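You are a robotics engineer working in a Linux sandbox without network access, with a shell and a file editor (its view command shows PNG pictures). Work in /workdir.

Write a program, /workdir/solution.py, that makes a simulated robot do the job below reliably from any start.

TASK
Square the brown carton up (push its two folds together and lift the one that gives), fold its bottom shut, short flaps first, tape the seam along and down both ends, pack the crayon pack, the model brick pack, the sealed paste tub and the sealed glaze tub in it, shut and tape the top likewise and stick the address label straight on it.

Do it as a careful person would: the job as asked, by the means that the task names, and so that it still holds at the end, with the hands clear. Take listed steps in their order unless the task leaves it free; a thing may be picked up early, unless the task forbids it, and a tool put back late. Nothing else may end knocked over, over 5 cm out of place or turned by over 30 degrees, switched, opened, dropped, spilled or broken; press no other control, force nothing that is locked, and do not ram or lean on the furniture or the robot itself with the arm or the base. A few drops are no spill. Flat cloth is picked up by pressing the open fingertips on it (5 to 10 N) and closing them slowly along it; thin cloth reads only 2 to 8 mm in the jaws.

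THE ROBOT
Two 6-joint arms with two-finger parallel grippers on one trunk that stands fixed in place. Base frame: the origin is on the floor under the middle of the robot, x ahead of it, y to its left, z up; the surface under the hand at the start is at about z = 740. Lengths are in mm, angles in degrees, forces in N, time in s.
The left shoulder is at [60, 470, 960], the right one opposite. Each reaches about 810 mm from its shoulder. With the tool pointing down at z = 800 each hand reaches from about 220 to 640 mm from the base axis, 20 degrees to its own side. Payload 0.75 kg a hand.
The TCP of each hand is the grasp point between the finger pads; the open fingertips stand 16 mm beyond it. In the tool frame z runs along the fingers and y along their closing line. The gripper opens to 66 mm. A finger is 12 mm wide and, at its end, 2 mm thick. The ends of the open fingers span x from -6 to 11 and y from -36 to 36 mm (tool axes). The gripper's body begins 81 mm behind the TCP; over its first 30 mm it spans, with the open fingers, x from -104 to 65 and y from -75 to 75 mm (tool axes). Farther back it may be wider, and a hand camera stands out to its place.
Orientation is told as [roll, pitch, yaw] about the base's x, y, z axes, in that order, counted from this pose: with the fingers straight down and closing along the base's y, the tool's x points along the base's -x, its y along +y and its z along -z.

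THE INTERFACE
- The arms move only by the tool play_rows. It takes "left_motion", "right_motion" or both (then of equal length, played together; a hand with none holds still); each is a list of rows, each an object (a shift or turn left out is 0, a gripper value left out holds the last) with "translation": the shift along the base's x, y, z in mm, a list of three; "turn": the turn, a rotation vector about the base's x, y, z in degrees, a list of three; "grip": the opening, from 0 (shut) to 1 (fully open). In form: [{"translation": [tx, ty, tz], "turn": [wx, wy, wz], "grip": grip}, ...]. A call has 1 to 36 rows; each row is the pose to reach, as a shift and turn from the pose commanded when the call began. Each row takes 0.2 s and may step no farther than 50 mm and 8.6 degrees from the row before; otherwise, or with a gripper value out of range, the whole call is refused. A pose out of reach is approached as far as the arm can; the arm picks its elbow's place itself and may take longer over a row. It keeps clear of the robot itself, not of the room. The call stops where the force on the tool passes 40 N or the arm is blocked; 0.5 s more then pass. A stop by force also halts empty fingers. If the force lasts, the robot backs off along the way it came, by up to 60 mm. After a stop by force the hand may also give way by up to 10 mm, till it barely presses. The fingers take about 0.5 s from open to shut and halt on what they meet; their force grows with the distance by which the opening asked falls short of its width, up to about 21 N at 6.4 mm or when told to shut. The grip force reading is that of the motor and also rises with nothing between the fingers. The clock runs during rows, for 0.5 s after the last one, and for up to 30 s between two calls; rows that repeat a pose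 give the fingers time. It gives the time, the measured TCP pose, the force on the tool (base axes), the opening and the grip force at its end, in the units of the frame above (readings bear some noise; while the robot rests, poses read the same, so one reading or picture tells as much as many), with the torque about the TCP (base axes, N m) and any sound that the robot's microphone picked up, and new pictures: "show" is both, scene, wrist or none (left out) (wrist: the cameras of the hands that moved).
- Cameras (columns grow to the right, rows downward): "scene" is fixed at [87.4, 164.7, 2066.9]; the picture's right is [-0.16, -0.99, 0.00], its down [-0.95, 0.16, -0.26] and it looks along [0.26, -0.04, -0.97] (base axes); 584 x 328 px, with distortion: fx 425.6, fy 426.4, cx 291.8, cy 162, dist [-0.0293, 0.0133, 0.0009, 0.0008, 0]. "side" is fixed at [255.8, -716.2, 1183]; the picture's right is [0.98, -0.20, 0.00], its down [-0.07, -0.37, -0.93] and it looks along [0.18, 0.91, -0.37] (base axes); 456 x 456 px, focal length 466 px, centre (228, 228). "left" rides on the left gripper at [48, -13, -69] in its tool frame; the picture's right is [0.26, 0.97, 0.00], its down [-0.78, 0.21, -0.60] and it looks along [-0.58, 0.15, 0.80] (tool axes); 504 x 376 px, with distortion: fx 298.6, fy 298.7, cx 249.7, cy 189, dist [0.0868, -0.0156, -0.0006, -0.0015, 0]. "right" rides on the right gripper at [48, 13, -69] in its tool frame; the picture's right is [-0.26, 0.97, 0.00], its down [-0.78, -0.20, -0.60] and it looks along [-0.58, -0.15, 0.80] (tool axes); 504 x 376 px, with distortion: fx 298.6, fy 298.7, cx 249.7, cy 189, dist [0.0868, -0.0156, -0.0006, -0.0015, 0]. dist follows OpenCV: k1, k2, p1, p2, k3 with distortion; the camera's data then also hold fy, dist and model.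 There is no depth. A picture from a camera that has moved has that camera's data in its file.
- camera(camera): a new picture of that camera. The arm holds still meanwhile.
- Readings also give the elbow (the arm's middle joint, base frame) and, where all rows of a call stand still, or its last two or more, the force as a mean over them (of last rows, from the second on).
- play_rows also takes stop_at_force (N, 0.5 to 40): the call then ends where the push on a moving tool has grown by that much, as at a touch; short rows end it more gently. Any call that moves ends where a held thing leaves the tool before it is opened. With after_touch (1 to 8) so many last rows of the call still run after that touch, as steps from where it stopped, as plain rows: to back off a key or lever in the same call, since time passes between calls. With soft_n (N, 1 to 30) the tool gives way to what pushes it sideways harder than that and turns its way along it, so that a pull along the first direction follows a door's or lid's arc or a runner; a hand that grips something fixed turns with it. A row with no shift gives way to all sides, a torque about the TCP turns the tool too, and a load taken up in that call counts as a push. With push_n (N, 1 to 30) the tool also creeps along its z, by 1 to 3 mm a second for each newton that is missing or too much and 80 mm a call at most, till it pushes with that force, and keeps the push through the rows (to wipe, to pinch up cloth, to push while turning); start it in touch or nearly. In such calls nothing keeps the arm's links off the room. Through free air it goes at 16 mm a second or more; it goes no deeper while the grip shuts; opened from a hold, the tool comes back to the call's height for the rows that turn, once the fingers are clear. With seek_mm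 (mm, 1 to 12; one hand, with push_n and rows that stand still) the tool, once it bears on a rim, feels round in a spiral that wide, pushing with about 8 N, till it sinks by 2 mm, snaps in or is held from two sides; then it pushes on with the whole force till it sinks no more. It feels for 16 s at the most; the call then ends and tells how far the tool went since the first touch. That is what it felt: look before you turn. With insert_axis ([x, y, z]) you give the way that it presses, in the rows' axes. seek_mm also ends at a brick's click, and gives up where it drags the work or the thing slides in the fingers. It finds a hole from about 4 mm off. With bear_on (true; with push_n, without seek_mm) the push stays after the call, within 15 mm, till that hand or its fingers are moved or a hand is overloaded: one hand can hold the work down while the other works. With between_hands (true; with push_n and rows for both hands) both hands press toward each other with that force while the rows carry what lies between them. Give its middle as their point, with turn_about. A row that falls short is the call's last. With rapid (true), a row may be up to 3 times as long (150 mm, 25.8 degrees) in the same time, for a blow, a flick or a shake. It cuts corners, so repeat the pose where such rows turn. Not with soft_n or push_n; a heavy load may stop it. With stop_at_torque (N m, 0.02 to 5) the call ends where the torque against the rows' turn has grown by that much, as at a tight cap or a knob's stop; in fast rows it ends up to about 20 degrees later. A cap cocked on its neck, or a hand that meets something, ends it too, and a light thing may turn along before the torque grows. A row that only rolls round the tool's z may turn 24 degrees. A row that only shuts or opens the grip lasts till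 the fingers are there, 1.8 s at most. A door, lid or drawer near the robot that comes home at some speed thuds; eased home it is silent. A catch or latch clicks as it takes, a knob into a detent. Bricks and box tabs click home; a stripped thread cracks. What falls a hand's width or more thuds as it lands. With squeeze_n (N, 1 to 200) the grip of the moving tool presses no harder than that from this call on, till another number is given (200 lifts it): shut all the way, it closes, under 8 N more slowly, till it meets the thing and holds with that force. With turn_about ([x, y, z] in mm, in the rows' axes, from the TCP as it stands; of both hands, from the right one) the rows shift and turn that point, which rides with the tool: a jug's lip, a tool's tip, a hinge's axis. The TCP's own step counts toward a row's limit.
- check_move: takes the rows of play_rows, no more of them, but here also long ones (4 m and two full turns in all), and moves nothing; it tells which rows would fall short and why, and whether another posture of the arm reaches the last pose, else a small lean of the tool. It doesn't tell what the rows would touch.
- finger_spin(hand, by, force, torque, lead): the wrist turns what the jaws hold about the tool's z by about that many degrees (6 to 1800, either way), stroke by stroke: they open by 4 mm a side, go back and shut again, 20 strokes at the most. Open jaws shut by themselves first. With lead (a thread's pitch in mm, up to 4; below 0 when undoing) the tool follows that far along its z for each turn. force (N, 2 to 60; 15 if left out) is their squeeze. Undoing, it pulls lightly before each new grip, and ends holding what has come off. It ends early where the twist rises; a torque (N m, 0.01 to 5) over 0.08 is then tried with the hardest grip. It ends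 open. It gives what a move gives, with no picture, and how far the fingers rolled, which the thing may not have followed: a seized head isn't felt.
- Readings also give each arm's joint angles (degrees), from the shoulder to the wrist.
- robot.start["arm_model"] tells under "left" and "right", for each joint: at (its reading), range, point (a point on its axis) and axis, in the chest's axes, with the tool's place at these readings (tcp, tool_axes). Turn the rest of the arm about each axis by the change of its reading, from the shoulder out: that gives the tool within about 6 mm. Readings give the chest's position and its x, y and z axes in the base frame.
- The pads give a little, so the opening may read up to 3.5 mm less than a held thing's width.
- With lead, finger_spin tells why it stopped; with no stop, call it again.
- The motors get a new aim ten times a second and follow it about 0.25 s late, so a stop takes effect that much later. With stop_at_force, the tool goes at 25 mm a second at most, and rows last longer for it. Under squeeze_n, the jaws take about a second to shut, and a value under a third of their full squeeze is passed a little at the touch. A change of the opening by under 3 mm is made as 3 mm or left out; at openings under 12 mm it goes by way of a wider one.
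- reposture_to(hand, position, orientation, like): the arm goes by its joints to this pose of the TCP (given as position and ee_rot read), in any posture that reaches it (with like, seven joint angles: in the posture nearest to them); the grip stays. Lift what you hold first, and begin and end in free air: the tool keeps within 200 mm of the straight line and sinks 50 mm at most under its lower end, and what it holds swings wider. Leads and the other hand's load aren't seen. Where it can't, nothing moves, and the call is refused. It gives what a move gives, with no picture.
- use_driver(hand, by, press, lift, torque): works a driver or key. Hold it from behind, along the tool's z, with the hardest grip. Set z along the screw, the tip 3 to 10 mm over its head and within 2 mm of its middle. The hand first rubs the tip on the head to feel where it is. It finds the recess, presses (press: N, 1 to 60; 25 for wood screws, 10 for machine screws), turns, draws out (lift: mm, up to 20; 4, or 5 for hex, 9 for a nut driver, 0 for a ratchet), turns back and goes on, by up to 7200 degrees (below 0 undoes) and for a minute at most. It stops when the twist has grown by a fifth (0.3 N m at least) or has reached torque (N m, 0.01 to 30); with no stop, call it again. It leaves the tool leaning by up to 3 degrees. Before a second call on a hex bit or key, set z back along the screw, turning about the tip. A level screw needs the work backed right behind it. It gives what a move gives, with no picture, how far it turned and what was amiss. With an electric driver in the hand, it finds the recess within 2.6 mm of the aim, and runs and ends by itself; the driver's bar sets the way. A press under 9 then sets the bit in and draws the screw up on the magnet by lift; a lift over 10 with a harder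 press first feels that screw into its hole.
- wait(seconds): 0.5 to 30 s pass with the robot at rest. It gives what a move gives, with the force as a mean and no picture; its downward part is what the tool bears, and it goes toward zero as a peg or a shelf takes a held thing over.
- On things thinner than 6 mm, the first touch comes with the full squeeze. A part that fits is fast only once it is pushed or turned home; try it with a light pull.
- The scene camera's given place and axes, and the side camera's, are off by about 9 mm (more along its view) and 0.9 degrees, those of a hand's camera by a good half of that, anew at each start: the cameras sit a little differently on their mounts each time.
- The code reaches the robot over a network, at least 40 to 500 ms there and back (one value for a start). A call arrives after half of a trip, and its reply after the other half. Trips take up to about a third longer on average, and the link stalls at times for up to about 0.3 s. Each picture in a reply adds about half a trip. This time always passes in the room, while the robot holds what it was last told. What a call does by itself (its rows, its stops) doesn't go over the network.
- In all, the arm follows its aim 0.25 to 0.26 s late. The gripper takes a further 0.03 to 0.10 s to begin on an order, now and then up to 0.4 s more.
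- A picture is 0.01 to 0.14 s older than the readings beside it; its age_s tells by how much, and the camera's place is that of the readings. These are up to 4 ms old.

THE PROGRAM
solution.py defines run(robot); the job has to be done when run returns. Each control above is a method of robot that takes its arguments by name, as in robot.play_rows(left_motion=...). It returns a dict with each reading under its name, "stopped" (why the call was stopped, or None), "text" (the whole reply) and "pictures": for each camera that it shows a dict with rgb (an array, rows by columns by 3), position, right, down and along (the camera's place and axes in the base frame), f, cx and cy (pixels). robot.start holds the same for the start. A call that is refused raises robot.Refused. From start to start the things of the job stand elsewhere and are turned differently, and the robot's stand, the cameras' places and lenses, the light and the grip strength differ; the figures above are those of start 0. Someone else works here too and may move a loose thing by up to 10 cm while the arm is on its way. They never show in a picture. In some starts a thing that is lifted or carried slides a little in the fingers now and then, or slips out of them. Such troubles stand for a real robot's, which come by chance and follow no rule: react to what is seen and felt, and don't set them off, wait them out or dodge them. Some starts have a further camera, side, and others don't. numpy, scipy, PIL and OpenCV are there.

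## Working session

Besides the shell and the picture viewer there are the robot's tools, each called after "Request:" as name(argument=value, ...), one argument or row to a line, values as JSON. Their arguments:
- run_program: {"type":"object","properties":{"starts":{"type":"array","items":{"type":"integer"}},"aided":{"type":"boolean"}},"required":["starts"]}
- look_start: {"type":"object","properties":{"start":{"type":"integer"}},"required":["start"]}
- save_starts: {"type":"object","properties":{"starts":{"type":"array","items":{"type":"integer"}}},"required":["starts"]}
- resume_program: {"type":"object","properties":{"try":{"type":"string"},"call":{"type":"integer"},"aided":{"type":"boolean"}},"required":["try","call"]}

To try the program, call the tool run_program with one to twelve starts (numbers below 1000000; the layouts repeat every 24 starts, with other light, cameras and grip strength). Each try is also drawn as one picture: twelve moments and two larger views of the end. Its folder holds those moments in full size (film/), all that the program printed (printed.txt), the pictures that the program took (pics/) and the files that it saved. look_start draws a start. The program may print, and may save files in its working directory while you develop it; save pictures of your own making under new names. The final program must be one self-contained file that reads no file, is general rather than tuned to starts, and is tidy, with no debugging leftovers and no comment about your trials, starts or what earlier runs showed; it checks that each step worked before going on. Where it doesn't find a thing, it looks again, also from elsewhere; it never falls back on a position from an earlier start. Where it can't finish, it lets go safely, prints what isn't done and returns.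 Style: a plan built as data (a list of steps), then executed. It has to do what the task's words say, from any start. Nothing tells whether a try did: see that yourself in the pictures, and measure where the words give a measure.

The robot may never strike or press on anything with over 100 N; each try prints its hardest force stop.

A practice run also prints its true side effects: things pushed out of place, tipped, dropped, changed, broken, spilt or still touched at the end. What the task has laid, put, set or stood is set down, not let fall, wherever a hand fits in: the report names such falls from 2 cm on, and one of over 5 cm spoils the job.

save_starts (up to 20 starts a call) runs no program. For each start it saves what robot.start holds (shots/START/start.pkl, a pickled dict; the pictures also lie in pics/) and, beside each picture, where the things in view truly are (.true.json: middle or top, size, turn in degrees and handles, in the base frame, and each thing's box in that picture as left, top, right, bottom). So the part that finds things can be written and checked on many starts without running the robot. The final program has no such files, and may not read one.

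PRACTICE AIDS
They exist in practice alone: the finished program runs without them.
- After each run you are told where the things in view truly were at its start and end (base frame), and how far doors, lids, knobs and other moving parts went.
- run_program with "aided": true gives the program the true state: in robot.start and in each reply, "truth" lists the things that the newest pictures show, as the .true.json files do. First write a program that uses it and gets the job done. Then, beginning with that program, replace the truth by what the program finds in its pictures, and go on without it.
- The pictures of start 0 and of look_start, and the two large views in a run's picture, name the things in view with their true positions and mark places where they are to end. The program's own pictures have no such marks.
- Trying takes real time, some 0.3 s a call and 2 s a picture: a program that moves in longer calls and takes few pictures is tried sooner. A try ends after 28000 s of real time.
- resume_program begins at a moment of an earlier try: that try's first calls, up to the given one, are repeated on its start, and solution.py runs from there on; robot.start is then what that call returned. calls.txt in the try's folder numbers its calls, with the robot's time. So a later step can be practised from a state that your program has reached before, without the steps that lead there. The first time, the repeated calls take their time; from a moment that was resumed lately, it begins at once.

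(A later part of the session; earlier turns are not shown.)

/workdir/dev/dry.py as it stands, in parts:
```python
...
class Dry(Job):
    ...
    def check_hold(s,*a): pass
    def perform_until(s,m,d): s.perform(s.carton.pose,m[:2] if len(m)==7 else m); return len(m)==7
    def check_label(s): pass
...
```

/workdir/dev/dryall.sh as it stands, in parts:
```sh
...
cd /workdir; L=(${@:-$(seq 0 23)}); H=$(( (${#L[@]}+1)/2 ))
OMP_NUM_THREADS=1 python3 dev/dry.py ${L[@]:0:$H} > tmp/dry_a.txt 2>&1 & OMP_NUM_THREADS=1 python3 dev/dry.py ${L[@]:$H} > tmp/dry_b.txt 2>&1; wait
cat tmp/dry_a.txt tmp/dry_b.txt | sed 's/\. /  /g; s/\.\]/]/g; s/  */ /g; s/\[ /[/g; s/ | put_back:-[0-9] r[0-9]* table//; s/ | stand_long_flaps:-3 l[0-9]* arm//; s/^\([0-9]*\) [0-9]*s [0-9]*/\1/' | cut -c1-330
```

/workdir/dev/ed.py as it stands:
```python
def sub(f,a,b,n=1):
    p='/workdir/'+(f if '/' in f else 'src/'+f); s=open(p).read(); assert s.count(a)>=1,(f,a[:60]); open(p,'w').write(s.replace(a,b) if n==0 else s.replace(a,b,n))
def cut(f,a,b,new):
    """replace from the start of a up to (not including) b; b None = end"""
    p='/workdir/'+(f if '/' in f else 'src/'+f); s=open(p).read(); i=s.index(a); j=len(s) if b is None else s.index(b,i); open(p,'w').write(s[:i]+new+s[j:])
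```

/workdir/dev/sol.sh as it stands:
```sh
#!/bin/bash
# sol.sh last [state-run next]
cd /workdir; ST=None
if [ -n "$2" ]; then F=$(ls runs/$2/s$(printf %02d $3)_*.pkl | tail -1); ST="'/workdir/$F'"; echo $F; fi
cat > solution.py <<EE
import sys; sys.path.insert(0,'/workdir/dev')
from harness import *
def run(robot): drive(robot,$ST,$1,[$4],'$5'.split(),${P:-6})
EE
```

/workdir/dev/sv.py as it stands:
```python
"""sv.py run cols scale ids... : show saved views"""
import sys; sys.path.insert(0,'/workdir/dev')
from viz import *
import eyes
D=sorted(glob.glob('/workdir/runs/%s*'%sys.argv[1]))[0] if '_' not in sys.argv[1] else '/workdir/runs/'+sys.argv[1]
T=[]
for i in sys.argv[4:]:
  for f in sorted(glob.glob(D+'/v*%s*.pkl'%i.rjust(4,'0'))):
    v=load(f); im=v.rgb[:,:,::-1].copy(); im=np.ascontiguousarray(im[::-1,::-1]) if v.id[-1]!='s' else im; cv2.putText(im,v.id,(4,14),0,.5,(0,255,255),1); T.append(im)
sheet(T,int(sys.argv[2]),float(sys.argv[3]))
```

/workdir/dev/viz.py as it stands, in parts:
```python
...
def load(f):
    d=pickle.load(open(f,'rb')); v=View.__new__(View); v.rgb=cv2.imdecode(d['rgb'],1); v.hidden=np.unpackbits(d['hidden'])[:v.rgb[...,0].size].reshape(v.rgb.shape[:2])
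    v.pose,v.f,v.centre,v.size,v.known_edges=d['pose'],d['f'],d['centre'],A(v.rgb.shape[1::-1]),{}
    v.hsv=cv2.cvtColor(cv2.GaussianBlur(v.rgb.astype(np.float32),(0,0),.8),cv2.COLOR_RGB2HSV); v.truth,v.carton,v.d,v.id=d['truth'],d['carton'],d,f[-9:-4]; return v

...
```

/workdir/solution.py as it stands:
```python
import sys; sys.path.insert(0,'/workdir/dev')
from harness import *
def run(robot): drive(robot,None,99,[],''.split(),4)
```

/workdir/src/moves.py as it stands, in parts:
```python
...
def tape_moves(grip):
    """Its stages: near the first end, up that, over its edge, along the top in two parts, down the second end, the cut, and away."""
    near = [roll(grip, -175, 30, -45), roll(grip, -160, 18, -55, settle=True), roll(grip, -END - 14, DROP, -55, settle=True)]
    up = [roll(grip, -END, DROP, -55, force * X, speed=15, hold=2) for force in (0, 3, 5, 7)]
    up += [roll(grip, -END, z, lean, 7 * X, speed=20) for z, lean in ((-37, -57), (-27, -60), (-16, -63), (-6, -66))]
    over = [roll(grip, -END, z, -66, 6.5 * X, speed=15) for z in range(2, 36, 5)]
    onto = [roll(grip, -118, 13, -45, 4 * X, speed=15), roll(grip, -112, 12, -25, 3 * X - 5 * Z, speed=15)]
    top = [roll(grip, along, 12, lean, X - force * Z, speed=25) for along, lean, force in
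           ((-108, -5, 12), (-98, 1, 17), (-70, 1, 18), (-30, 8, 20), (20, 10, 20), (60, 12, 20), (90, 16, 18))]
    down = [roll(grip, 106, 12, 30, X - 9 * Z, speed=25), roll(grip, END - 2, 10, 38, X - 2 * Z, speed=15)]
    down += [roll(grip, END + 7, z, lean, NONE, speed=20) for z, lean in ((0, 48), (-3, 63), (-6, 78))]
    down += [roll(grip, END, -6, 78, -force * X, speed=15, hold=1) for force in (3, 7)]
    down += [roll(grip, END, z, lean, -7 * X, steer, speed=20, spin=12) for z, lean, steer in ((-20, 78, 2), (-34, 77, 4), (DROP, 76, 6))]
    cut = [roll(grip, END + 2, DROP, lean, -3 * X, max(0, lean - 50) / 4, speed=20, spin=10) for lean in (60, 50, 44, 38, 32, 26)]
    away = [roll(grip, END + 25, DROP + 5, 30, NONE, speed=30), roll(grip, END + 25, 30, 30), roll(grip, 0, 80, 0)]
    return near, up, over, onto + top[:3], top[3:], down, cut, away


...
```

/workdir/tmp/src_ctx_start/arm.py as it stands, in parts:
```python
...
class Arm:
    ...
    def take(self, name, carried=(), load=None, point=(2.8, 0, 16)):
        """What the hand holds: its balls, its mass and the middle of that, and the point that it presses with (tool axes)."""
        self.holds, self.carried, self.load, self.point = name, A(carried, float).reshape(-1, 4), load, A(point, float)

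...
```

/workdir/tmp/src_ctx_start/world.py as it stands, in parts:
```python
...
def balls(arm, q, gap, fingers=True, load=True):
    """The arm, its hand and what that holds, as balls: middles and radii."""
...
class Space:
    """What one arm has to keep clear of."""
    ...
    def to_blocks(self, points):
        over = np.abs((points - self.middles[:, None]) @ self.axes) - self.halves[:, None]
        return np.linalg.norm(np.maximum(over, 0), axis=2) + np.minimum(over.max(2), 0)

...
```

```bash
cd /workdir; cat dev/lg.sh; W=190 N=9999 dev/lg.sh 121 288 | awk '/^2 line_up/,/^8 fold/' | head -50; echo ......;  W=190 N=9999 dev/lg.sh 121 288 | awk '/^26 bring/,0' | head -90
```

```text
#!/bin/bash
D=$(ls -d /workdir/runs/${1:-}*start${2:-}*|sort -V|tail -1); sed 's/\. /  /g; s/\.\]/]/g; s/  */ /g; s/\[ /[/g; s/-0 /0 /g' $D/log.txt | cut -c1-${W:-170} | tail -${N:-200}
2 line_up @81 215MB 17s
 carton 0084l [364 -54 746] 61 open 2 [0 0 0 0] share 0.93/540 err [0.9 0.2 0.3 -0.2 -0.1 0.1] 0 [0 0 0 0]
 carton 0110l [468 -48 746] 84 open 2 [0 0 0 0] share 0.94/586 err [0.6 0.6 0.4 -0.6 -0.1 0 ] 0 [0 0 0 0]
 carton 0135l [477 -42 746] 88 open 2 [0 0 0 0] share 0.95/597 err [0.7 0.3 0.4 -0.3 -0.1 0 ] 0 [0 0 0 0]
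3 open_up @140 215MB 28s
 OFF 152 right [5 -12 -5] [32 24 126 99 17 -30]
 crack (29, 254, 302) (31, 257, 319)
 TEXT 179 left hand out of reach, approached as far as the arm can: row 1 (row 1: the arm would meet the robot's body; short by 12.0 mm and 2.0 degrees)
 OFF 179 left [47 86 -253] [82 20 85 -59 40 34]
 OFF 180 left [44 78 -244] [50 9 79 -2 79 -11]
 MOVED 182 model brick pack [400.0, 233.0, 765.0] [402.0, 245.0, 765.0] 11.0
 carton 0182l [556 77 806] 71 open 57 [0 0 0 0] share 0.75/435 err [-1.9 1.3 0.2 -1.4 -0.5 -1.1] 0 [0 0 0 0]
 carton 0190l [553 95 800] 65 open 49 [0 0 0 0] share 0.78/530 err [0.2 0.6 0.3 -1.4 0 0.1] -1 [0 1 0 0]
4 square_up @194 215MB 40s
 STOP 206 stopped in row 23 (right hand): the force on the tool passed its limit at 40 N (the readings are from after the stop); the commanded pose is now the m
 carton 0213l [418 -63 902] 93 open 129 [0 0 0 0] share 0.45/188 err [1.3 30.6 3.5 -8.6 10.2 0.7] 2 [-7 -1 1 2]
 OFF 228 right [14 -14 -2] [39 40 50 39 61 123]
 OFF 229 right [19 -16 -6] [41 39 52 38 59 124]
 carton 0242l [437 -41 891] 87 open 101 [0 0 0 0] share 0.76/325 err [1.6 -1.3 0.7 1.3 0.6 0 ] 0 [2 -1 1 -1]
 OFF 253 right [11 -11 -5] [36 43 51 53 59 112]
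 OFF 254 right [14 -13 -5] [37 42 51 53 58 113]
 OFF 255 right [17 -14 -4] [39 41 53 53 56 114]
 carton 0268l [434 -28 885] 90 open 89 [0 0 0 0] share 0.75/315 err [1.9 -1.2 0.5 0.2 0.5 0.2] 0 [2 0 1 -3]
 carton 0281l [410 -122 867] 112 open 89 [0 0 0 0] share 0.62/510 err [2.7 -0.8 0.6 0.2 0 0 ] -1 [2 0 1 -1]
5 stand_long_flaps @286 215MB 56s
6 bring_to_work @286 215MB 56s
7 stand_long_flaps @286 215MB 58s
8 fold_short_flaps @286 215MB 58s
......
26 bring_to_work @896 221MB 108s
 carton 0911l [420 -119 792] 113 open 87 [91 93 -6 -7] share 0.70/590 err [1.4 -0.1 0.5 -0.3 0 0 ] 0 [91 92 -5 -7]
27 fold_long_flaps @916 221MB 113s
 OFF 928 left [14 5 1] [66 43 62 2 26 24]
 carton 0950r [419 -119 792] 112 open 87 [90 90 92 90] share 0.64/540 err [0.6 -0.6 0.3 -0.1 0 0 ] -1 [91 92 90 90]
28 fetch_gun @952 221MB 115s
 find tape gun 958 [555 -388 769] err [2.6 1.7 0 0.5]
 confirm tape gun 965 [554 -388 769] err [0.9 2.4 0 0.5]
29 tape @970 221MB 118s
 camera [-0.3 1.6 0.3] [0 0.1 -0.4]
 grip 973 pitch 1.5 roll -0.0 [-10.7 -0.6 3 ] share 0.69/57 err [-2.7 -3 0.9] [-2.7 -4.5 1.1]
 camera [-0.2 1.8 0.2] [0 0 -0.4]
 grip 977 pitch 1.7 roll -2.0 [-9.7 0 2.2] share 0.69/63 err [-3.2 -1.9 0.6] [-3.9 -3.5 1.2]
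 981 heard: rip
 982 heard: snap, rip
 986 heard: snap, rip
 988 heard: rip
 993 heard: rip
FAILED @993 Failed('the roller has not got onto the top') tape:384
None recover @994 221MB 119s
 999 heard: snap
 OFF 999 right [-4 20 -4] [-14 22 138 -30 -96 64]
 OFF 1000 right [-8 13 -2] [-16 14 122 -123 -77 -35]
 carton 1008l [416 -114 792] 112 open 88 [90 90 45 44] share 0.61/420 err [-0.1 0.6 0.3 0 0.1 -0.1] 0 [91 91 44 44]
 OFF 1015 right [-8 18 1] [9 24 75 -158 -85 62]
 tape [0.83, 0.74, 0.12, 0.13, 0.12, 0.13, -0.61, -0.67, 0.11, 0.03, 0.03, 0.04, 0.91, 0.45, 1.01, 0.99, 0.93, 0.02, -0.01, 0.01]
 OFF 1022 right [-9 22 2] [12 42 44 19 103 -135]
 tape [0.83, 1.01, 0.47, 0.5, 0.12, 0.13, -0.46, -0.13, 0.97, 1.78, 1.85, 1.34, 0.91, 0.45, 1.23, 1.3, 1.26, 0.02, -0.01, 0.01]
 OFF 1028 right [-6 16 -1] [9 9 97 23 71 -96]
 tape [0.83, 1.21, 1.33, 1.39, 1.27, 0.81, -0.46, -0.13, 0.97, 1.78, 1.98, 1.34, 0.91, 0.45, 1.23, 1.3, 1.26, 0.03, 0.0, 0.01]
26 bring_to_work @1030 221MB 120s
27 fold_long_flaps @1030 221MB 125s
 OFF 1031 right [-7 16 -0] [9 9 97 23 71 -96]
 OFF 1032 right [-15 29 -1] [16 17 74 45 36 -109]
 OFF 1033 right [-16 17 2] [27 36 73 52 72 -110]
 OFF 1036 left [17 10 7] [61 43 62 10 29 -1]
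 OFF 1038 left [18 9 5] [61 43 62 10 28 -2]
 OFF 1039 left [16 8 3] [61 43 62 10 28 -2]
 OFF 1040 left [16 8 5] [61 43 62 10 28 -2]
 OFF 1041 left [-14 -4 -9] [61 44 64 11 26 -5]
 OFF 1048 right [-9 11 2] [26 37 82 52 66 -107]
 OFF 1049 right [-9 12 3] [26 37 82 52 65 -108]
 OFF 1050 right [-10 14 4] [26 38 83 52 65 -108]
 OFF 1051 right [-11 14 4] [26 38 82 52 65 -108]
 OFF 1053 left [-18 -11 1] [59 43 68 8 34 -32]
 OFF 1054 left [-23 -13 -1] [58 43 65 6 41 -31]
 OFF 1055 left [-23 -14 0] [57 43 63 5 47 -31]
 OFF 1056 left [-21 -14 3] [57 42 67 6 44 -13]
 OFF 1057 left [-21 -13 2] [57 42 67 6 44 -13]
 OFF 1058 left [-21 -13 -1] [57 42 67 6 44 -13]
 carton 1063r [417 -114 792] 112 open 87 [90 90 92 91] share 0.65/516 err [0.7 -0.4 0.4 0 0 0.1] 0 [91 91 90 90]
28 fetch_gun @1065 221MB 126s
 find tape gun 1071 [558 -358 769] err [2.2 2.3 0 0.9]
 confirm tape gun 1076 [556 -357 769] err [0.8 3 0 1 ]
29 tape @1083 221MB 130s
 camera [0.1 1.4 0.9] [-0.1 0.1 0 ]
 grip 1086 pitch 0.9 roll 1.4 [3.1 -1.6 2.4] share 0.56/43 err [-3.7 -3.5 0.9] [-3.7 -4.4 1.7]
 camera [0.1 1.4 1 ] [-0.1 0.1 -0.1]
 grip 1090 pitch 0.5 roll 1.9 [4.2 -2.5 2 ] share 0.61/52 err [-5.5 -3.1 0.7] [-5.1 -3.2 0.4]
 1096 heard: rip
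 1098 heard: snap, rip
 1100 heard: snap, rip
 1102 heard: rip
 1106 heard: rip
FAILED @1108 Failed('the roller has not got onto the top') tape:384
None recover @1109 221MB 131s
 OFF 1110 left [-21 -12 2] [57 42 67 6 44 -13]
 OFF 1111 left [-18 -9 -8] [56 38 61 5 54 -11]
 OFF 1114 right [-4 20 -4] [-12 21 139 -26 -93 62]
 1115 heard: snap
 OFF 1115 right [-8 13 -1] [-18 17 120 -120 -78 -38]
 carton 1123l [412 -108 792] 110 open 87 [90 90 45 43] share 0.57/402 err [0 -1.1 -0.2 -0.1 -0.1 -0.1] 0 [91 91 44 44]
 OFF 1130 right [-7 18 1] [10 22 78 -158 -84 64]
 tape [0.56, 0.6, 0.18, 0.15, 0.15, 0.15, -0.64, -0.72, 0.1, 0.04, 0.05, 0.07, 0.86, 0.43, 1.16, 1.08, 1.03, -0.0, 0.02, -0.01]
 OFF 1137 right [-9 22 2] [13 39 49 20 101 -134]
 tape [0.56, 1.06, 0.54, 0.58, 0.16, 0.17, -0.34, -0.19, 0.49, 1.45, 1.72, 1.35, 0.86, 0.46, 1.32, 1.23, 1.26, -0.0, 0.02, -0.01]
 OFF 1143 right [-6 14 1] [10 8 99 23 69 -94]
 tape [0.59, 1.25, 1.25, 1.24, 1.12, 0.67, -0.34, -0.19, 0.49, 1.45, 1.78, 1.35, 0.86, 0.59, 1.32, 1.23, 1.26, 0.02, 0.02, 0.02]
26 bring_to_work @1145 221MB 132s
 carton 1148l [413 -106 792] 111 open 88 [90 90 44 45] share 0.58/607 err [0 0.1 0.3 0 0 0 ] 0 [91 91 44 44]
 carton 1153l [413 -106 792] 111 open 88 [90 90 45 44] share 0.58/605 err [0 0.2 0.3 0 0 0 ] 0 [91 91 44 44]
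 carton 1158l [412 -107 792] 111 open 88 [90 90 44 44] share 0.58/614 err [0 -0.1 0.2 0 0 0 ] 0 [91 91 44 44]
 carton 1163l [412 -106 792] 111 open 88 [90 90 44 45] share 0.58/606 err [-0.1 0.1 0.3 0 0 0 ] 0 [91 91 44 44]
FAILED @1165 Failed('the carton does not get to a good place') bring_to_work:280
None recover @1166 221MB 141s
 carton 1171l [413 -107 792] 111 open 88 [92 92 45 45] share 0.61/572 err [0 -0.5 0.2 0 0 0 ] 0 [91 91 44 44]
26 bring_to_work @1173 221MB 142s
 carton 1176l [413 -107 792] 111 open 88 [92 92 44 45] share 0.60/628 err [0.4 -0.4 0.2 0 0 0 ] 0 [91 91 44 44]
 carton 1181l [413 -107 792] 111 open 88 [92 92 44 45] share 0.60/623 err [0.4 -0.3 0.2 0 0 0 ] 0 [91 91 44 44]
 carton 1186l [413 -107 792] 111 open 88 [92 92 44 45] share 0.60/633 err [0.4 -0.3 0.2 0 0 0 ] 0 [91 91 44 44]
```

View /workdir/runs/121_start288/film.png

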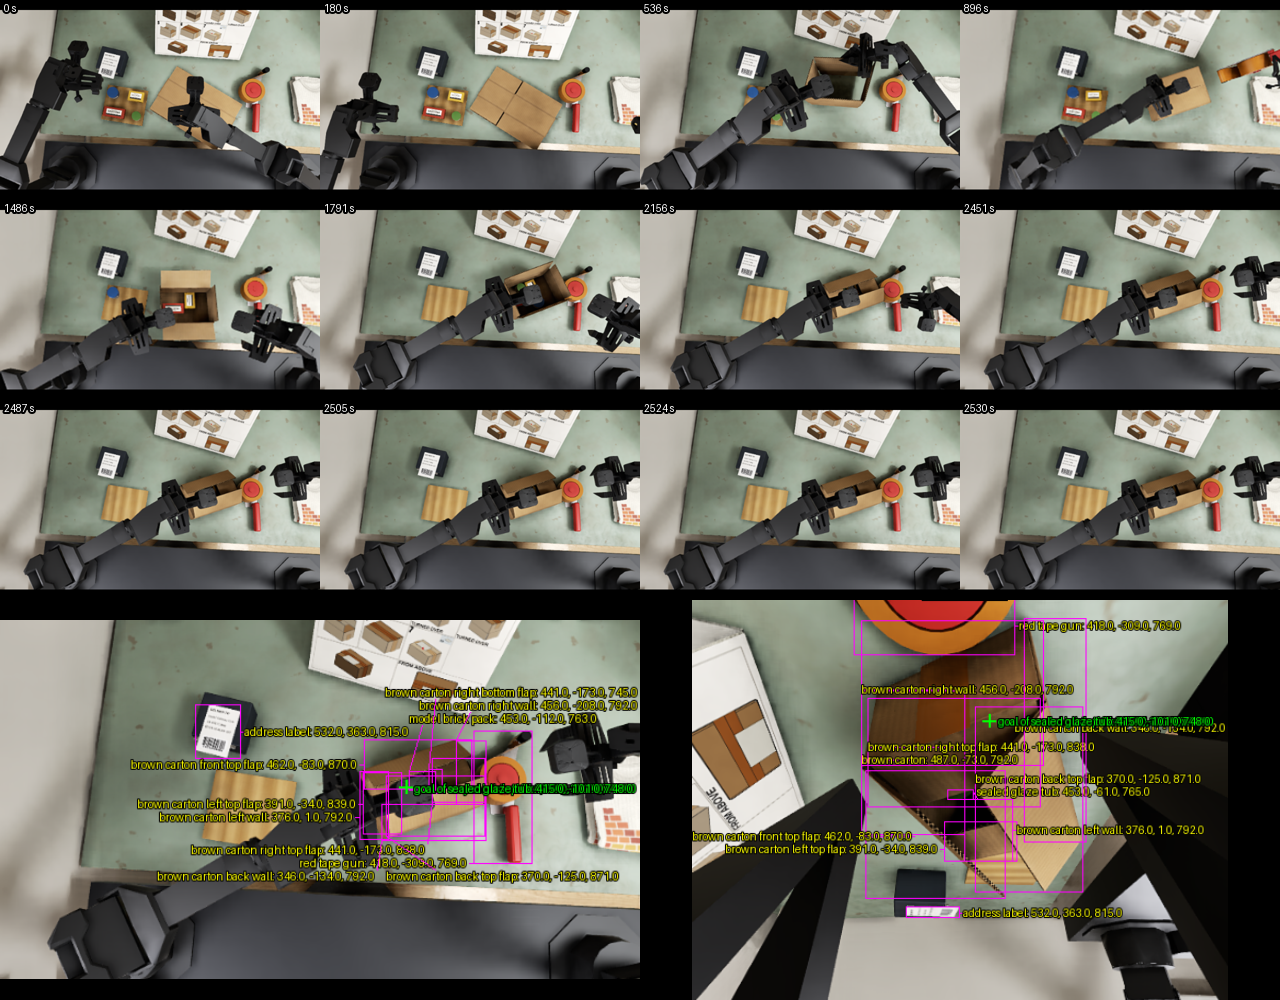

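```bash
cd /workdir; D=runs/121_start288; sed -n 174,183p $D/calls.txt | cut -c1-330; awk '$1>=174 && $1<=182 {printf "%s %s goal", $1,$2; for(i=4;i<=9;i++) printf " %.0f",$i; printf " err"; for(i=10;i<=15;i++) printf " %.1f",$i; print ""}' $D/track.txt; grep -n "TEXT" $D/log.txt | cut -c1-300; grep -c TEXT runs/1[12]*/log.txt | grep -v ":0"
```

```text
174 368.8 s play_rows
175 371.0 s play_rows
176 373.0 s play_rows
177 375.1 s play_rows
178 378.6 s play_rows
179 379.5 s play_rows
180 383.3 s play_rows
181 384.3 s reposture_to
182 384.5 s camera
183 389.4 s play_rows
174 -1 goal 76 42 97 -72 40 33 err -0.3 0.0 -0.1 0.1 -0.1 0.4
175 1 goal 36 13 119 49 21 27 err -0.0 0.1 -0.1 -0.4 -0.1 0.3
176 1 goal 31 10 124 56 22 15 err 0.1 0.1 0.1 0.0 0.0 -0.2
177 1 goal 30 1 127 46 28 25 err -0.0 0.1 -0.1 -0.0 -0.1 -0.5
178 -1 goal 76 42 97 -72 40 33 err -0.2 -0.4 -0.1 -0.6 0.3 0.8
179 -1 goal 82 20 85 -59 40 34 err -5.2 20.9 11.9 -11.8 0.2 -0.5
180 -1 goal 50 9 79 -2 79 -11 err -7.9 22.1 15.1 -8.0 -16.5 -26.6
16:    TEXT 179 left hand out of reach, approached as far as the arm can: row 1 (row 1: the arm would meet the robot's body; short by 12.0 mm and 2.0 degrees)
runs/112_start256/log.txt:6
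runs/118_start280/log.txt:1
runs/121_start288/log.txt:1
```

```bash
cd /workdir; grep -h -B1 -A2 "TEXT" runs/112_start256/log.txt runs/118_start280/log.txt | cut -c1-220; grep -h TEXT runs/*/log.txt | sed 's/TEXT [0-9]*//; s/[0-9.]\+/N/g' | sort | uniq -c | sort -rn | head -20; ls runs/121_start288 | head -30 | tr '\n' ' '
```

```text
16 turn_over @488 217MB 81s
    TEXT 494 left hand out of reach, approached as far as the arm can: row 9 (row 9: the arm would meet the robot's body; short by 3.0 mm and 1.0 degrees)
     . 499 l[118  39   4][-1  1  0] g50 r[-118   39    4][0 0 0] g50 c [-1.  1. -0.] [-0.  0. -0.] 92 [92. 95. 90. 90.]
     . 501 l[114  39   4][-0  3  1] g50 r[-114   39    4][-2 -2  3] g50 c [-1.  1.  1.] [0. 1. 1.] 92 [92. 95. 90. 90.]
--
16 turn_over @542 217MB 93s
    TEXT 548 left hand out of reach, approached as far as the arm can: row 8 (row 8: the arm would meet the robot's body; short by 7.0 mm and 2.0 degrees)
    TEXT 550 left hand out of reach, approached as far as the arm can: row 1 (row 1: the arm would meet the robot's body; short by 9.0 mm and 0.0 degrees)
    OFF 550 left [-7. 20.  3.] [ 76.  28. 127.  28. -52. -58.]
    TEXT 551 left hand out of reach, approached as far as the arm can: row 1 (row 1: the arm would meet the robot's body; short by 10.0 mm and 2.0 degrees)
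    OFF 551 left [-7. 20.  3.] [ 76.  28. 127.  28. -52. -58.]
    TEXT 552 left hand out of reach, approached as far as the arm can: row 3 (row 3: the arm would meet the robot's body; short by 8.0 mm and 1.0 degrees)
    OFF 552 left [-4. 21.  2.] [ 76.  28. 127.  28. -52. -58.]
     . 553 l[118  39   4][20 -5  2] g50 r[-118   39    4][-2  0 -1] g50 c [-0. -0. -0.] [ 0.  0. -0.] 92 [92. 95. 90. 90.]
    TEXT 554 left hand out of reach, approached as far as the arm can: row 1 (row 1: the arm would meet the robot's body; short by 5.0 mm and 0.0 degrees)
    OFF 554 left [-5. 24.  2.] [ 76.  29. 126.  28. -52. -58.]
     . 555 l[114  39   4][24 -5  2] g50 r[-114   39    4][3 3 1] g50 c [ 4. -0. -0.] [ 0.  0. -1.] 92 [92. 95. 90. 90.]
--
18 pack crayon pack @529 215MB 70s
    TEXT 533 left hand out of reach, approached as far as the arm can: row 11 (row 11: the arm would meet the robot's body; short by 9.0 mm and 3.0 degrees)
    REFUSED reposture_to it found no way there; nothing moved
    find crayon pack 534 [300. 341. 758.] err [-2.8 -1.9  0.   0.3]
   1204      stops so far: N, the hardest at N N
    471      taken
      8      left hand out of reach, approached as far as the arm can: row N (row N: the arm would meet the robot's body; short by N mm and N degrees)
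      1      right hand out of reach, approached as far as the arm can: row N (row N: the arm can't take that pose from this posture; short by N mm and N de
calls.txt film film.png log.txt pics printed.txt s01_73.pkl s02_81.pkl s03_140.pkl s04_194.pkl s05_286.pkl s06_286.pkl s07_286.pkl s08_286.pkl s09_350.pkl s10_350.pkl s11_386.pkl s12_402.pkl s13_474.pkl s14_480.pkl s15_496.pkl s16_496.pkl s17_565.pkl s18_592.pkl s19_636.pkl s20_679.pkl s21_718.pkl s22_763.pkl s23_822.pkl s24_841.pkl 
```

```bash
cd /workdir; cat > tmp/an_body.py <<'E'
import sys; sys.path.insert(0,'/workdir/dev')
import os; os.chdir('/workdir/tmp')
from harness import *
import glob
def show(run,lo,hi,side):
    b=pickle.load(open(sorted(glob.glob('/workdir/runs/%s/s*.pkl'%run))[-1],'rb')); arm=b.L if side<0 else b.R; arm.take(None)
    T=np.loadtxt('/workdir/runs/%s/track.txt'%run)
    for t in T[(T[:,0]>=lo)&(T[:,0]<=hi)&(T[:,1]==side)]:
        out=[]
        for q in (t[3:9],t[3:9]+t[9:15]):
            for err in (arm.error,0*arm.error):
                e,arm.error=arm.error,err
                P,r=balls(arm,q,66); sp=Space(arm,[ROOM['bench']]); d=sp.to_blocks(P)[0]-r; k=d.argmin(); T_=arm.fk(q); arm.error=e
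                out.append('%4.0f k%d'%(d[k],k))
        print(int(t[0]),t[3:9].round(),t[9:15].round(),*out,T_.inv()(P[k]).round(),P[k].round())
    print(arm.error.round(1))
show('121_start288',168,180,-1); show('112_start256',492,497,-1);show('112_start256',546,556,-1); show('118_start280',531,536,-1)
E
python3 tmp/an_body.py
```

```text
173 [ 72.  46.  94. -79.  39.  36.] [-0.  0. -0. -0.  0.  1.]   23 k22   21 k21   22 k22   21 k21 [   0.    0. -160.] [226.  35. 870.]
174 [ 76.  42.  97. -72.  40.  33.] [-0.  0. -0.  0. -0.  0.]    8 k7   -3 k7   10 k7   -1 k7 [-13. -70. -97.] [186.  17. 796.]
178 [ 76.  42.  97. -72.  40.  33.] [-0. -0. -0. -1.  0.  1.]    8 k7   -3 k7   11 k7    0 k7 [-13. -70. -97.] [187.  16. 800.]
179 [ 82.  20.  85. -59.  40.  34.] [ -5.  21.  12. -12.   0.  -0.]  181 k45  186 k41    5 k7   -5 k7 [-13. -70. -97.] [182.   8. 809.]
180 [ 50.   9.  79.  -2.  79. -11.] [ -8.  22.  15.  -8. -16. -27.]  204 k68  204 k68  156 k6  154 k10 [ 13. -70. -82.] [327. 195. 902.]
[-0.5  0.6 -0.2  1.5  2.4 -3.5  3.3 -2.   0.  -0.1 -0.4]
492 [ 62.  15.  63.  -3.  91. -13.] [-0.  0. -0.  0.  0.  0.]  201 k68  201 k68  201 k68  201 k68 [ 422. -100.  -52.] [  74.  443. 1072.]
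493 [ 71.  11. 129.  17. -66. -94.] [-0. -0. -0. -0. -0.  1.]  139 k22  137 k7  140 k22  140 k7 [-13. -70. -97.] [210.  70. 978.]
494 [ 72.  27. 129.  20. -53. -54.] [ 0. -0. -0.  1. -0. -1.]    0 k11   -5 k10    2 k11   -3 k10 [ 13. -70. -82.] [181.  71. 838.]
496 [ 71.  29. 124.  20. -50. -55.] [-0. -0.  0. -0.  0.  0.]    4 k11   -1 k11    4 k11   -1 k11 [ 13. -70. -97.] [181.  66. 841.]
497 [ 71.  29. 124.  20. -50. -55.] [ 0.  0. -0.  0.  0. -0.]    4 k11   -1 k11    4 k11   -2 k11 [ 13. -70. -97.] [182.  64. 839.]
[-0.4 -0.2  0.1  1.8 -1.  -1.5  1.  -1.8 -0.7 -0.2  0.2]
546 [ 64.  11.  68.  -3.  90. -13.] [ 0. -0. -0.  0. -0. -0.]  202 k68  203 k68  202 k68  203 k68 [ 412. -100.  -54.] [  70.  450. 1074.]
547 [ 76.  10. 131.  24. -68. -97.] [-0.  0.  0.  0. -0.  1.]  132 k11  129 k11  132 k11  129 k11 [ 13. -70. -97.] [203.  86. 969.]
548 [ 77.  26. 131.  28. -55. -57.] [-0. -1. -0.  0. -0. -2.]   -4 k10   -5 k10    1 k10   -0 k10 [ 13. -70. -82.] [156.  73. 842.]
550 [ 76.  28. 127.  28. -52. -58.] [ 1. -2.  5. -0. -3.  1.]   -3 k10   -5 k10   -1 k10   -3 k10 [ 13. -70. -82.] [155.  73. 839.]
551 [ 76.  28. 127.  28. -52. -58.] [ 1. -2.  5. -0. -3.  1.]   -3 k10   -5 k10   -1 k10   -3 k10 [ 13. -70. -82.] [155.  73. 839.]
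552 [ 76.  28. 127.  28. -52. -58.] [-0. -2.  5. -1. -2.  1.]   -3 k10   -5 k10   -2 k10   -4 k10 [ 13. -70. -82.] [159.  74. 838.]
554 [ 76.  29. 126.  28. -52. -58.] [-0. -2.  5. -1. -3.  2.]   -3 k10   -5 k10   -2 k10   -3 k10 [ 13. -70. -82.] [159.  74. 839.]
556 [ 76.  27. 126.  29. -50. -60.] [ 0. -2.  5. -1. -3.  2.]    8 k10    6 k10    9 k10    7 k10 [ 13. -70. -82.] [159.  72. 849.]
[-0.4 -0.2  0.1  1.8 -1.  -1.5  1.  -1.8 -0.7 -0.2  0.2]
533 [  1. -80. 160.  19.  83.   3.] [-1.  4. -2. -0.  0. -3.]   84 k26   83 k26   94 k26   94 k26 [ 6. 35. 15.] [131. 434. 930.]
535 [ 23.   1. 139.  -2.  41. 117.] [-2. -1. -1.  3.  2. -6.]   67 k48   66 k48   72 k48   70 k48 [ -8.  46. -33.] [252. 384. 871.]
[-0.3 -0.2  0.1  1.8 -1.  -1.5  1.  -0.7 -1.3 -0.2  0.2]
```

```bash
cd /workdir; D=runs/121_start288; awk '$1>=984 && $1<=1016 {printf "%s %s goal", $1,$2; for(i=4;i<=9;i++) printf " %.0f",$i; printf " | err"; for(i=10;i<=15;i++) printf " %.1f",$i; printf " | trim"; for(i=22;i<=24;i++) printf " %.1f",$i; printf " | F"; for(i=40;i<=42;i++) printf " %.0f",$i; print ""}' $D/track.txt; python3 dev/sv.py 121_start288 3 1 $(ls $D | grep -E "^v(097|099|100)" | sed 's/^v//; s/.pkl//' | tr '\n' ' '); ls $D | grep -E "^v(097|099|100)"
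```

```text
984 1 goal -3 36 133 -21 -83 66 | err 1.3 -0.0 0.1 0.2 -0.1 -0.7 | trim 0.1 -0.4 -0.2 | F -3 6 0
985 1 goal -4 36 133 -21 -82 69 | err 1.1 -0.1 0.0 -0.3 0.0 -0.8 | trim 0.1 -0.4 -0.2 | F -3 6 0
986 1 goal -4 36 133 -21 -82 72 | err 1.1 -0.1 0.1 0.0 0.1 -1.4 | trim 0.1 -0.4 -0.2 | F -3 6 0
987 1 goal -4 34 133 -21 -81 73 | err 1.0 0.0 -0.1 -0.0 -0.0 -0.8 | trim 0.1 -0.4 -0.2 | F -2 6 0
988 1 goal -4 33 133 -21 -80 73 | err 1.1 -0.0 0.0 0.0 0.0 -0.8 | trim 0.1 -0.4 -0.2 | F -2 6 0
989 1 goal -4 32 134 -22 -80 73 | err 1.1 -0.1 -0.0 -0.0 0.0 -0.8 | trim 0.1 -0.4 -0.2 | F -2 6 0
990 1 goal -4 31 134 -22 -79 74 | err 1.0 -0.1 -0.1 -0.1 0.2 -0.7 | trim 0.1 -0.4 -0.2 | F -2 6 0
991 1 goal -4 30 134 -22 -78 74 | err 1.0 -0.1 -0.0 -0.1 0.2 -0.8 | trim 0.1 -0.4 -0.2 | F -2 6 0
992 1 goal -4 28 134 -22 -77 74 | err 1.1 0.0 -0.1 0.0 0.2 -0.7 | trim 0.1 -0.4 -0.2 | F -2 6 0
993 1 goal -4 27 135 -22 -76 75 | err 1.0 -0.2 0.1 -0.1 0.1 -0.8 | trim 0.1 -0.4 -0.2 | F -2 6 0
995 -1 goal 57 43 65 5 45 -11 | err 0.0 -0.1 -0.4 0.1 0.4 -0.1 | trim 0.0 0.0 0.0 | F 0 0 0
996 -1 goal 57 39 59 4 55 -10 | err -0.0 -0.1 0.3 -0.2 -0.4 0.1 | trim 0.0 0.0 0.0 | F 0 0 0
997 -1 goal 12 -31 122 -3 77 15 | err 0.1 0.2 -0.2 -0.3 -0.1 0.3 | trim 0.0 0.0 0.0 | F 0 0 0
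999 1 goal -14 22 138 -30 -96 64 | err 2.0 0.3 0.4 -1.5 -0.3 3.1 | trim 0.0 0.0 0.0 | F -2 6 0
1000 1 goal -16 14 122 -123 -77 -35 | err 2.2 0.4 0.2 -0.6 -0.9 -1.3 | trim 0.0 0.0 0.0 | F -2 6 0
1003 1 goal 19 19 122 -171 -39 22 | err 2.0 0.1 0.0 0.2 -0.2 -5.9 | trim 0.0 0.0 0.0 | F -2 6 0
1004 1 goal 19 19 122 -171 -39 22 | err 1.6 0.1 -0.0 0.7 -0.3 -0.5 | trim 0.0 0.0 0.0 | F -2 6 0
1005 1 goal 19 6 117 -173 -58 24 | err 1.6 0.0 -0.0 0.7 -0.2 0.2 | trim 0.0 0.0 0.0 | F -2 6 0
1006 -1 goal 60 20 65 -2 81 -11 | err 0.2 0.1 -0.3 0.0 0.1 0.4 | trim 0.0 0.0 0.0 | F 0 0 0
1011 -1 goal 53 10 98 4 52 -30 | err -0.1 0.2 -0.1 0.1 -0.2 -0.2 | trim 0.0 0.0 0.0 | F 0 0 0
1014 1 goal 19 6 117 -173 -58 24 | err 1.6 0.0 -0.1 0.8 -0.3 0.2 | trim 0.0 0.0 0.0 | F -2 6 0
1015 1 goal 9 24 75 -158 -85 62 | err 2.0 -0.3 0.4 1.0 -0.0 -0.2 | trim 0.0 0.0 0.0 | F -2 6 0
v0973l.pkl
v0977l.pkl
v0994s.pkl
v1008l.pkl
v1009r.pkl
```

```bash
cd /workdir; D=runs/121_start288; awk '$1>=974 && $1<=984 && $2==1 {printf "%s %s goal", $1,$2; for(i=4;i<=9;i++) printf " %.0f",$i; printf " | err"; for(i=10;i<=15;i++) printf " %.1f",$i; printf " | trim"; for(i=22;i<=24;i++) printf " %.1f",$i; printf " | F"; for(i=40;i<=42;i++) printf " %.0f",$i; print ""}' $D/track.txt; echo; for D in runs/121_start2{88,92,95,99} runs/121_start30*; do echo $D; awk '$2==1 && $3==1 && $41>5.5 && $41<7 && $42==0 && $40<0 {printf "%s:%.1f ", $1,$10} END{print ""}' $D/track.txt; done; P=0 dev/sol.sh 29 121_start288 29 29 left
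```

```text
974 1 goal -8 23 133 -27 -70 68 | err -0.0 0.0 0.3 -0.2 0.3 -0.6 | trim 0.0 0.0 0.0 | F 0 0 0
975 1 goal -8 23 133 -27 -70 68 | err -0.1 0.3 -0.1 -0.3 -0.3 0.1 | trim 0.0 -0.0 -0.3 | F 0 0 0
976 1 goal -8 23 133 -27 -70 68 | err 0.0 0.1 -0.0 0.3 0.1 0.1 | trim 0.1 -0.4 -0.2 | F 0 0 0
978 1 goal -5 37 132 -22 -83 61 | err 0.2 -0.1 0.2 0.4 -0.0 0.1 | trim 0.1 -0.4 -0.2 | F 0 0 0
979 1 goal -2 37 133 -20 -84 60 | err -0.0 -0.2 -0.0 0.8 -0.1 0.1 | trim 0.1 -0.4 -0.2 | F 0 0 0
980 1 goal -2 37 133 -20 -84 60 | err 0.0 -0.1 -0.1 0.7 -0.2 0.0 | trim 0.1 -0.4 -0.2 | F -1 3 0
981 1 goal -2 37 133 -20 -84 60 | err 0.0 -0.1 -0.1 0.5 -0.1 0.1 | trim 0.1 -0.4 -0.2 | F -2 5 0
982 1 goal -2 37 133 -20 -84 60 | err 0.6 -0.2 -0.1 0.6 0.1 0.8 | trim 0.1 -0.4 -0.2 | F -3 6 0
983 1 goal -3 36 133 -20 -83 62 | err 1.1 -0.0 -0.1 0.3 0.1 0.2 | trim 0.1 -0.4 -0.2 | F -3 6 0
984 1 goal -3 36 133 -21 -83 66 | err 1.3 -0.0 0.1 0.2 -0.1 -0.7 | trim 0.1 -0.4 -0.2 | F -3 6 0

runs/121_start288
416:-0.0 417:0.4 418:0.7 419:0.8 420:0.7 421:0.8 422:0.7 423:0.7 424:0.9 425:0.7 426:0.7 427:1.7 982:0.6 983:1.1 984:1.3 985:1.1 986:1.1 987:1.0 988:1.1 989:1.1 990:1.0 991:1.0 992:1.1 993:1.0 999:2.0 1000:2.2 1003:2.0 1097:-0.2 1098:0.3 1099:0.7 1100:0.8 1101:0.8 1102:0.7 1103:0.7 1104:0.7 1105:0.7 1106:0.9 1107:0.8 1108:0.9 1114:2.0 1115:2.2 1118:2.2 
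runs/121_start292
333:-0.0 334:0.1 335:0.5 336:0.3 337:0.3 338:0.2 339:0.2 340:1.4 909:0.5 910:0.6 911:0.6 912:0.6 913:0.6 914:0.6 915:1.6 
runs/121_start295
364:0.1 365:0.3 366:0.6 367:0.6 368:0.6 369:0.6 370:0.4 371:0.5 372:0.5 373:1.5 951:0.4 952:0.6 953:0.8 954:0.7 955:0.8 956:0.6 957:0.6 958:0.6 959:1.5 
runs/121_start299
380:0.2 381:0.2 382:0.4 383:0.3 384:0.3 385:0.4 386:1.4 941:-0.1 942:0.1 943:0.5 944:0.6 945:0.3 946:0.3 947:0.2 948:0.3 949:1.2 
runs/121_start300
387:0.2 388:0.2 389:0.3 390:0.3 391:0.2 392:0.2 393:1.3 948:0.1 949:0.4 950:0.5 951:0.5 952:0.2 953:0.1 954:1.2 
runs/121_start302
377:-0.3 378:-0.1 379:0.0 380:0.1 381:0.0 382:0.0 383:-0.0 384:1.1 962:0.3 963:0.4 964:0.3 965:0.3 966:0.2 967:0.3 968:1.3 
runs/121_start288/s29_970.pkl
```

View /workdir/m.png

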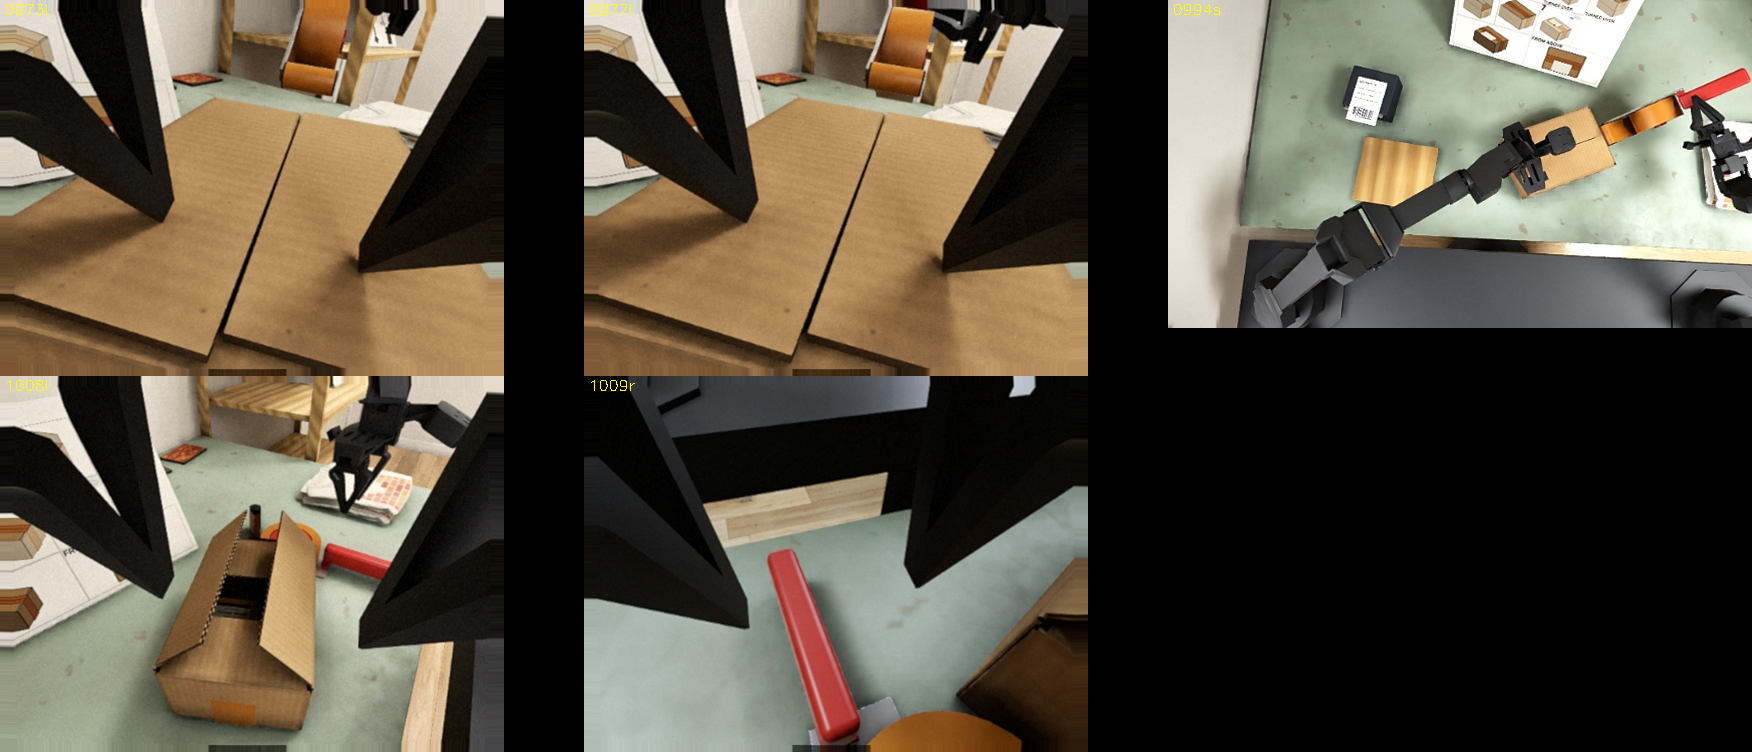

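```bash
cd /workdir; python3 - <<'E'
import sys; sys.path.insert(0,'/workdir/dev')
from ed import *
sub('moves.py','for z in range(2, 36, 5)]','for z in range(2, 56, 5)]')
sub('dev/dry.py',"m[:2] if len(m)==7 else m); return len(m)==7","m[:2] if len(m)==11 else m); return len(m)==11")
E
cat solution.py
```

```text
import sys; sys.path.insert(0,'/workdir/dev')
from harness import *
def run(robot): drive(robot,'/workdir/runs/121_start288/s29_970.pkl',29,[29],'left'.split(),0)
```

Request:
resume_program(
  try="121_start288",
  call=970,
  aided=true,
)

```text
start 288: the program ran to its end; ended at 2285 s after 177 calls; force stops 1, the hardest at 40 N; side effects: tape gun is still touched; picture: runs/122_start288/film.png
truly, at the start (base frame, mm): brown carton middle [404.0, 14.0, 742.0], turned -119.0 degrees; crayon pack middle [320.0, 333.0, 758.0], turned -97.0 degrees; brown carton inside top [365.0, 36.0, 818.0], turned -119.0 degrees; model brick pack middle [400.0, 233.0, 765.0], turned -97.0 degrees; sealed paste tub middle [412.0, 342.0, 768.0], turned -97.0 degrees; sealed glaze tub middle [308.0, 226.0, 767.0], turned -97.0 degrees; address label middle [532.0, 363.0, 815.0], turned -101.0 degrees; brown carton back bottom flap middle [253.0, -73.0, 751.0], turned to 0.0 degrees (shut 90.0, open 0.0); brown carton front bottom flap middle [326.0, 58.0, 742.0], turned to 0.0 degrees (shut 90.0, open 0.0); brown carton left bottom flap middle [347.0, 86.0, 748.0], turned to 0.0 degrees (shut 90.0, open 0.0); brown carton back wall middle [330.0, -116.0, 751.0], turned to 178.0 degrees (shut 90.0, open 0.0); brown carton right bottom flap middle [239.0, -105.0, 744.0], turned to -0.0 degrees (shut 90.0, open 0.0); brown carton left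 wall middle [421.0, 45.0, 748.0], turned to 2.0 degrees (shut 90.0, open 0.0); order parts board middle [361.0, 288.0, 744.0], turned -97.0 degrees; brown carton right wall middle [313.0, -147.0, 744.0], turned to 2.0 degrees (shut 90.0, open 0.0); label feeder middle [558.0, 358.0, 777.0], turned -101.0 degrees
truly, at the end (base frame, mm): brown carton middle [491.0, -83.0, 792.0], turned -68.0 degrees; crayon pack middle [397.0, -64.0, 757.0], turned 112.0 degrees; brown carton inside top [420.0, -112.0, 748.0], turned -68.0 degrees; model brick pack middle [458.0, -122.0, 763.0], turned 25.0 degrees; sealed paste tub middle [390.0, -151.0, 766.0], turned 120.0 degrees; sealed glaze tub middle [457.0, -70.0, 765.0], turned -47.0 degrees; address label middle [532.0, 363.0, 815.0], turned -101.0 degrees; red tape gun middle [441.0, -159.0, 1065.0], turned 66.0 degrees; brown carton back top flap middle [387.0, -132.0, 843.0], turned to 89.9 degrees (shut 90.0, open 0.0); brown carton front top flap middle [456.0, -97.0, 843.0], turned to 90.3 degrees (shut 90.0, open 0.0); brown carton right top flap middle [448.0, -183.0, 838.0], turned to 91.4 degrees (shut 90.0, open 0.0); brown carton left top flap middle [395.0, -46.0, 838.0], turned to 91.1 degrees (shut 90.0, open 0.0); brown carton back wall middle [352.0, -147.0, 792.0], turned to 92.4 degrees (shut 90.0, open 0.0); brown carton right wall middle [464.0, -218.0, 792.0], turned to 87.6 degrees (shut 90.0, open 0.0); order parts board middle [361.0, 288.0, 744.0], turned -97.0 degrees; brown carton left wall middle [379.0, -11.0, 792.0], turned to 87.6 degrees (shut 90.0, open 0.0)
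truly, parts that move: brown carton back bottom flap turns from 90 (shut) to 0 (open) degrees: 0 at the start, -4.3 to 90.5 on the way, 90 at the end; brown carton front bottom flap turns from 90 (shut) to 0 (open) degrees: 0 at the start, -7.7 to 90.4 on the way, 90 at the end; brown carton left bottom flap turns from 90 (shut) to 0 (open) degrees: 0 at the start, -6.6 to 154 on the way, 89.7 at the end; brown carton back wall turns from 90 (shut) to 0 (open) degrees: 178 at the start, 45 to 178 on the way, 92.4 at the end; brown carton right bottom flap turns from 90 (shut) to 0 (open) degrees: -0 at the start, -1.1 to 164.5 on the way, 89.7 at the end; brown carton left wall turns from 90 (shut) to 0 (open) degrees: 2 at the start, 2 to 135 on the way, 87.6 at the end; brown carton right wall turns from 90 (shut) to 0 (open) degrees: 2 at the start, 2 to 135 on the way, 87.6 at the end; brown carton back top flap turns from 90 (shut) to 0 (open) degrees: 0 at the start, -115.9 to 90.4 on the way, 89.9 at the end
```

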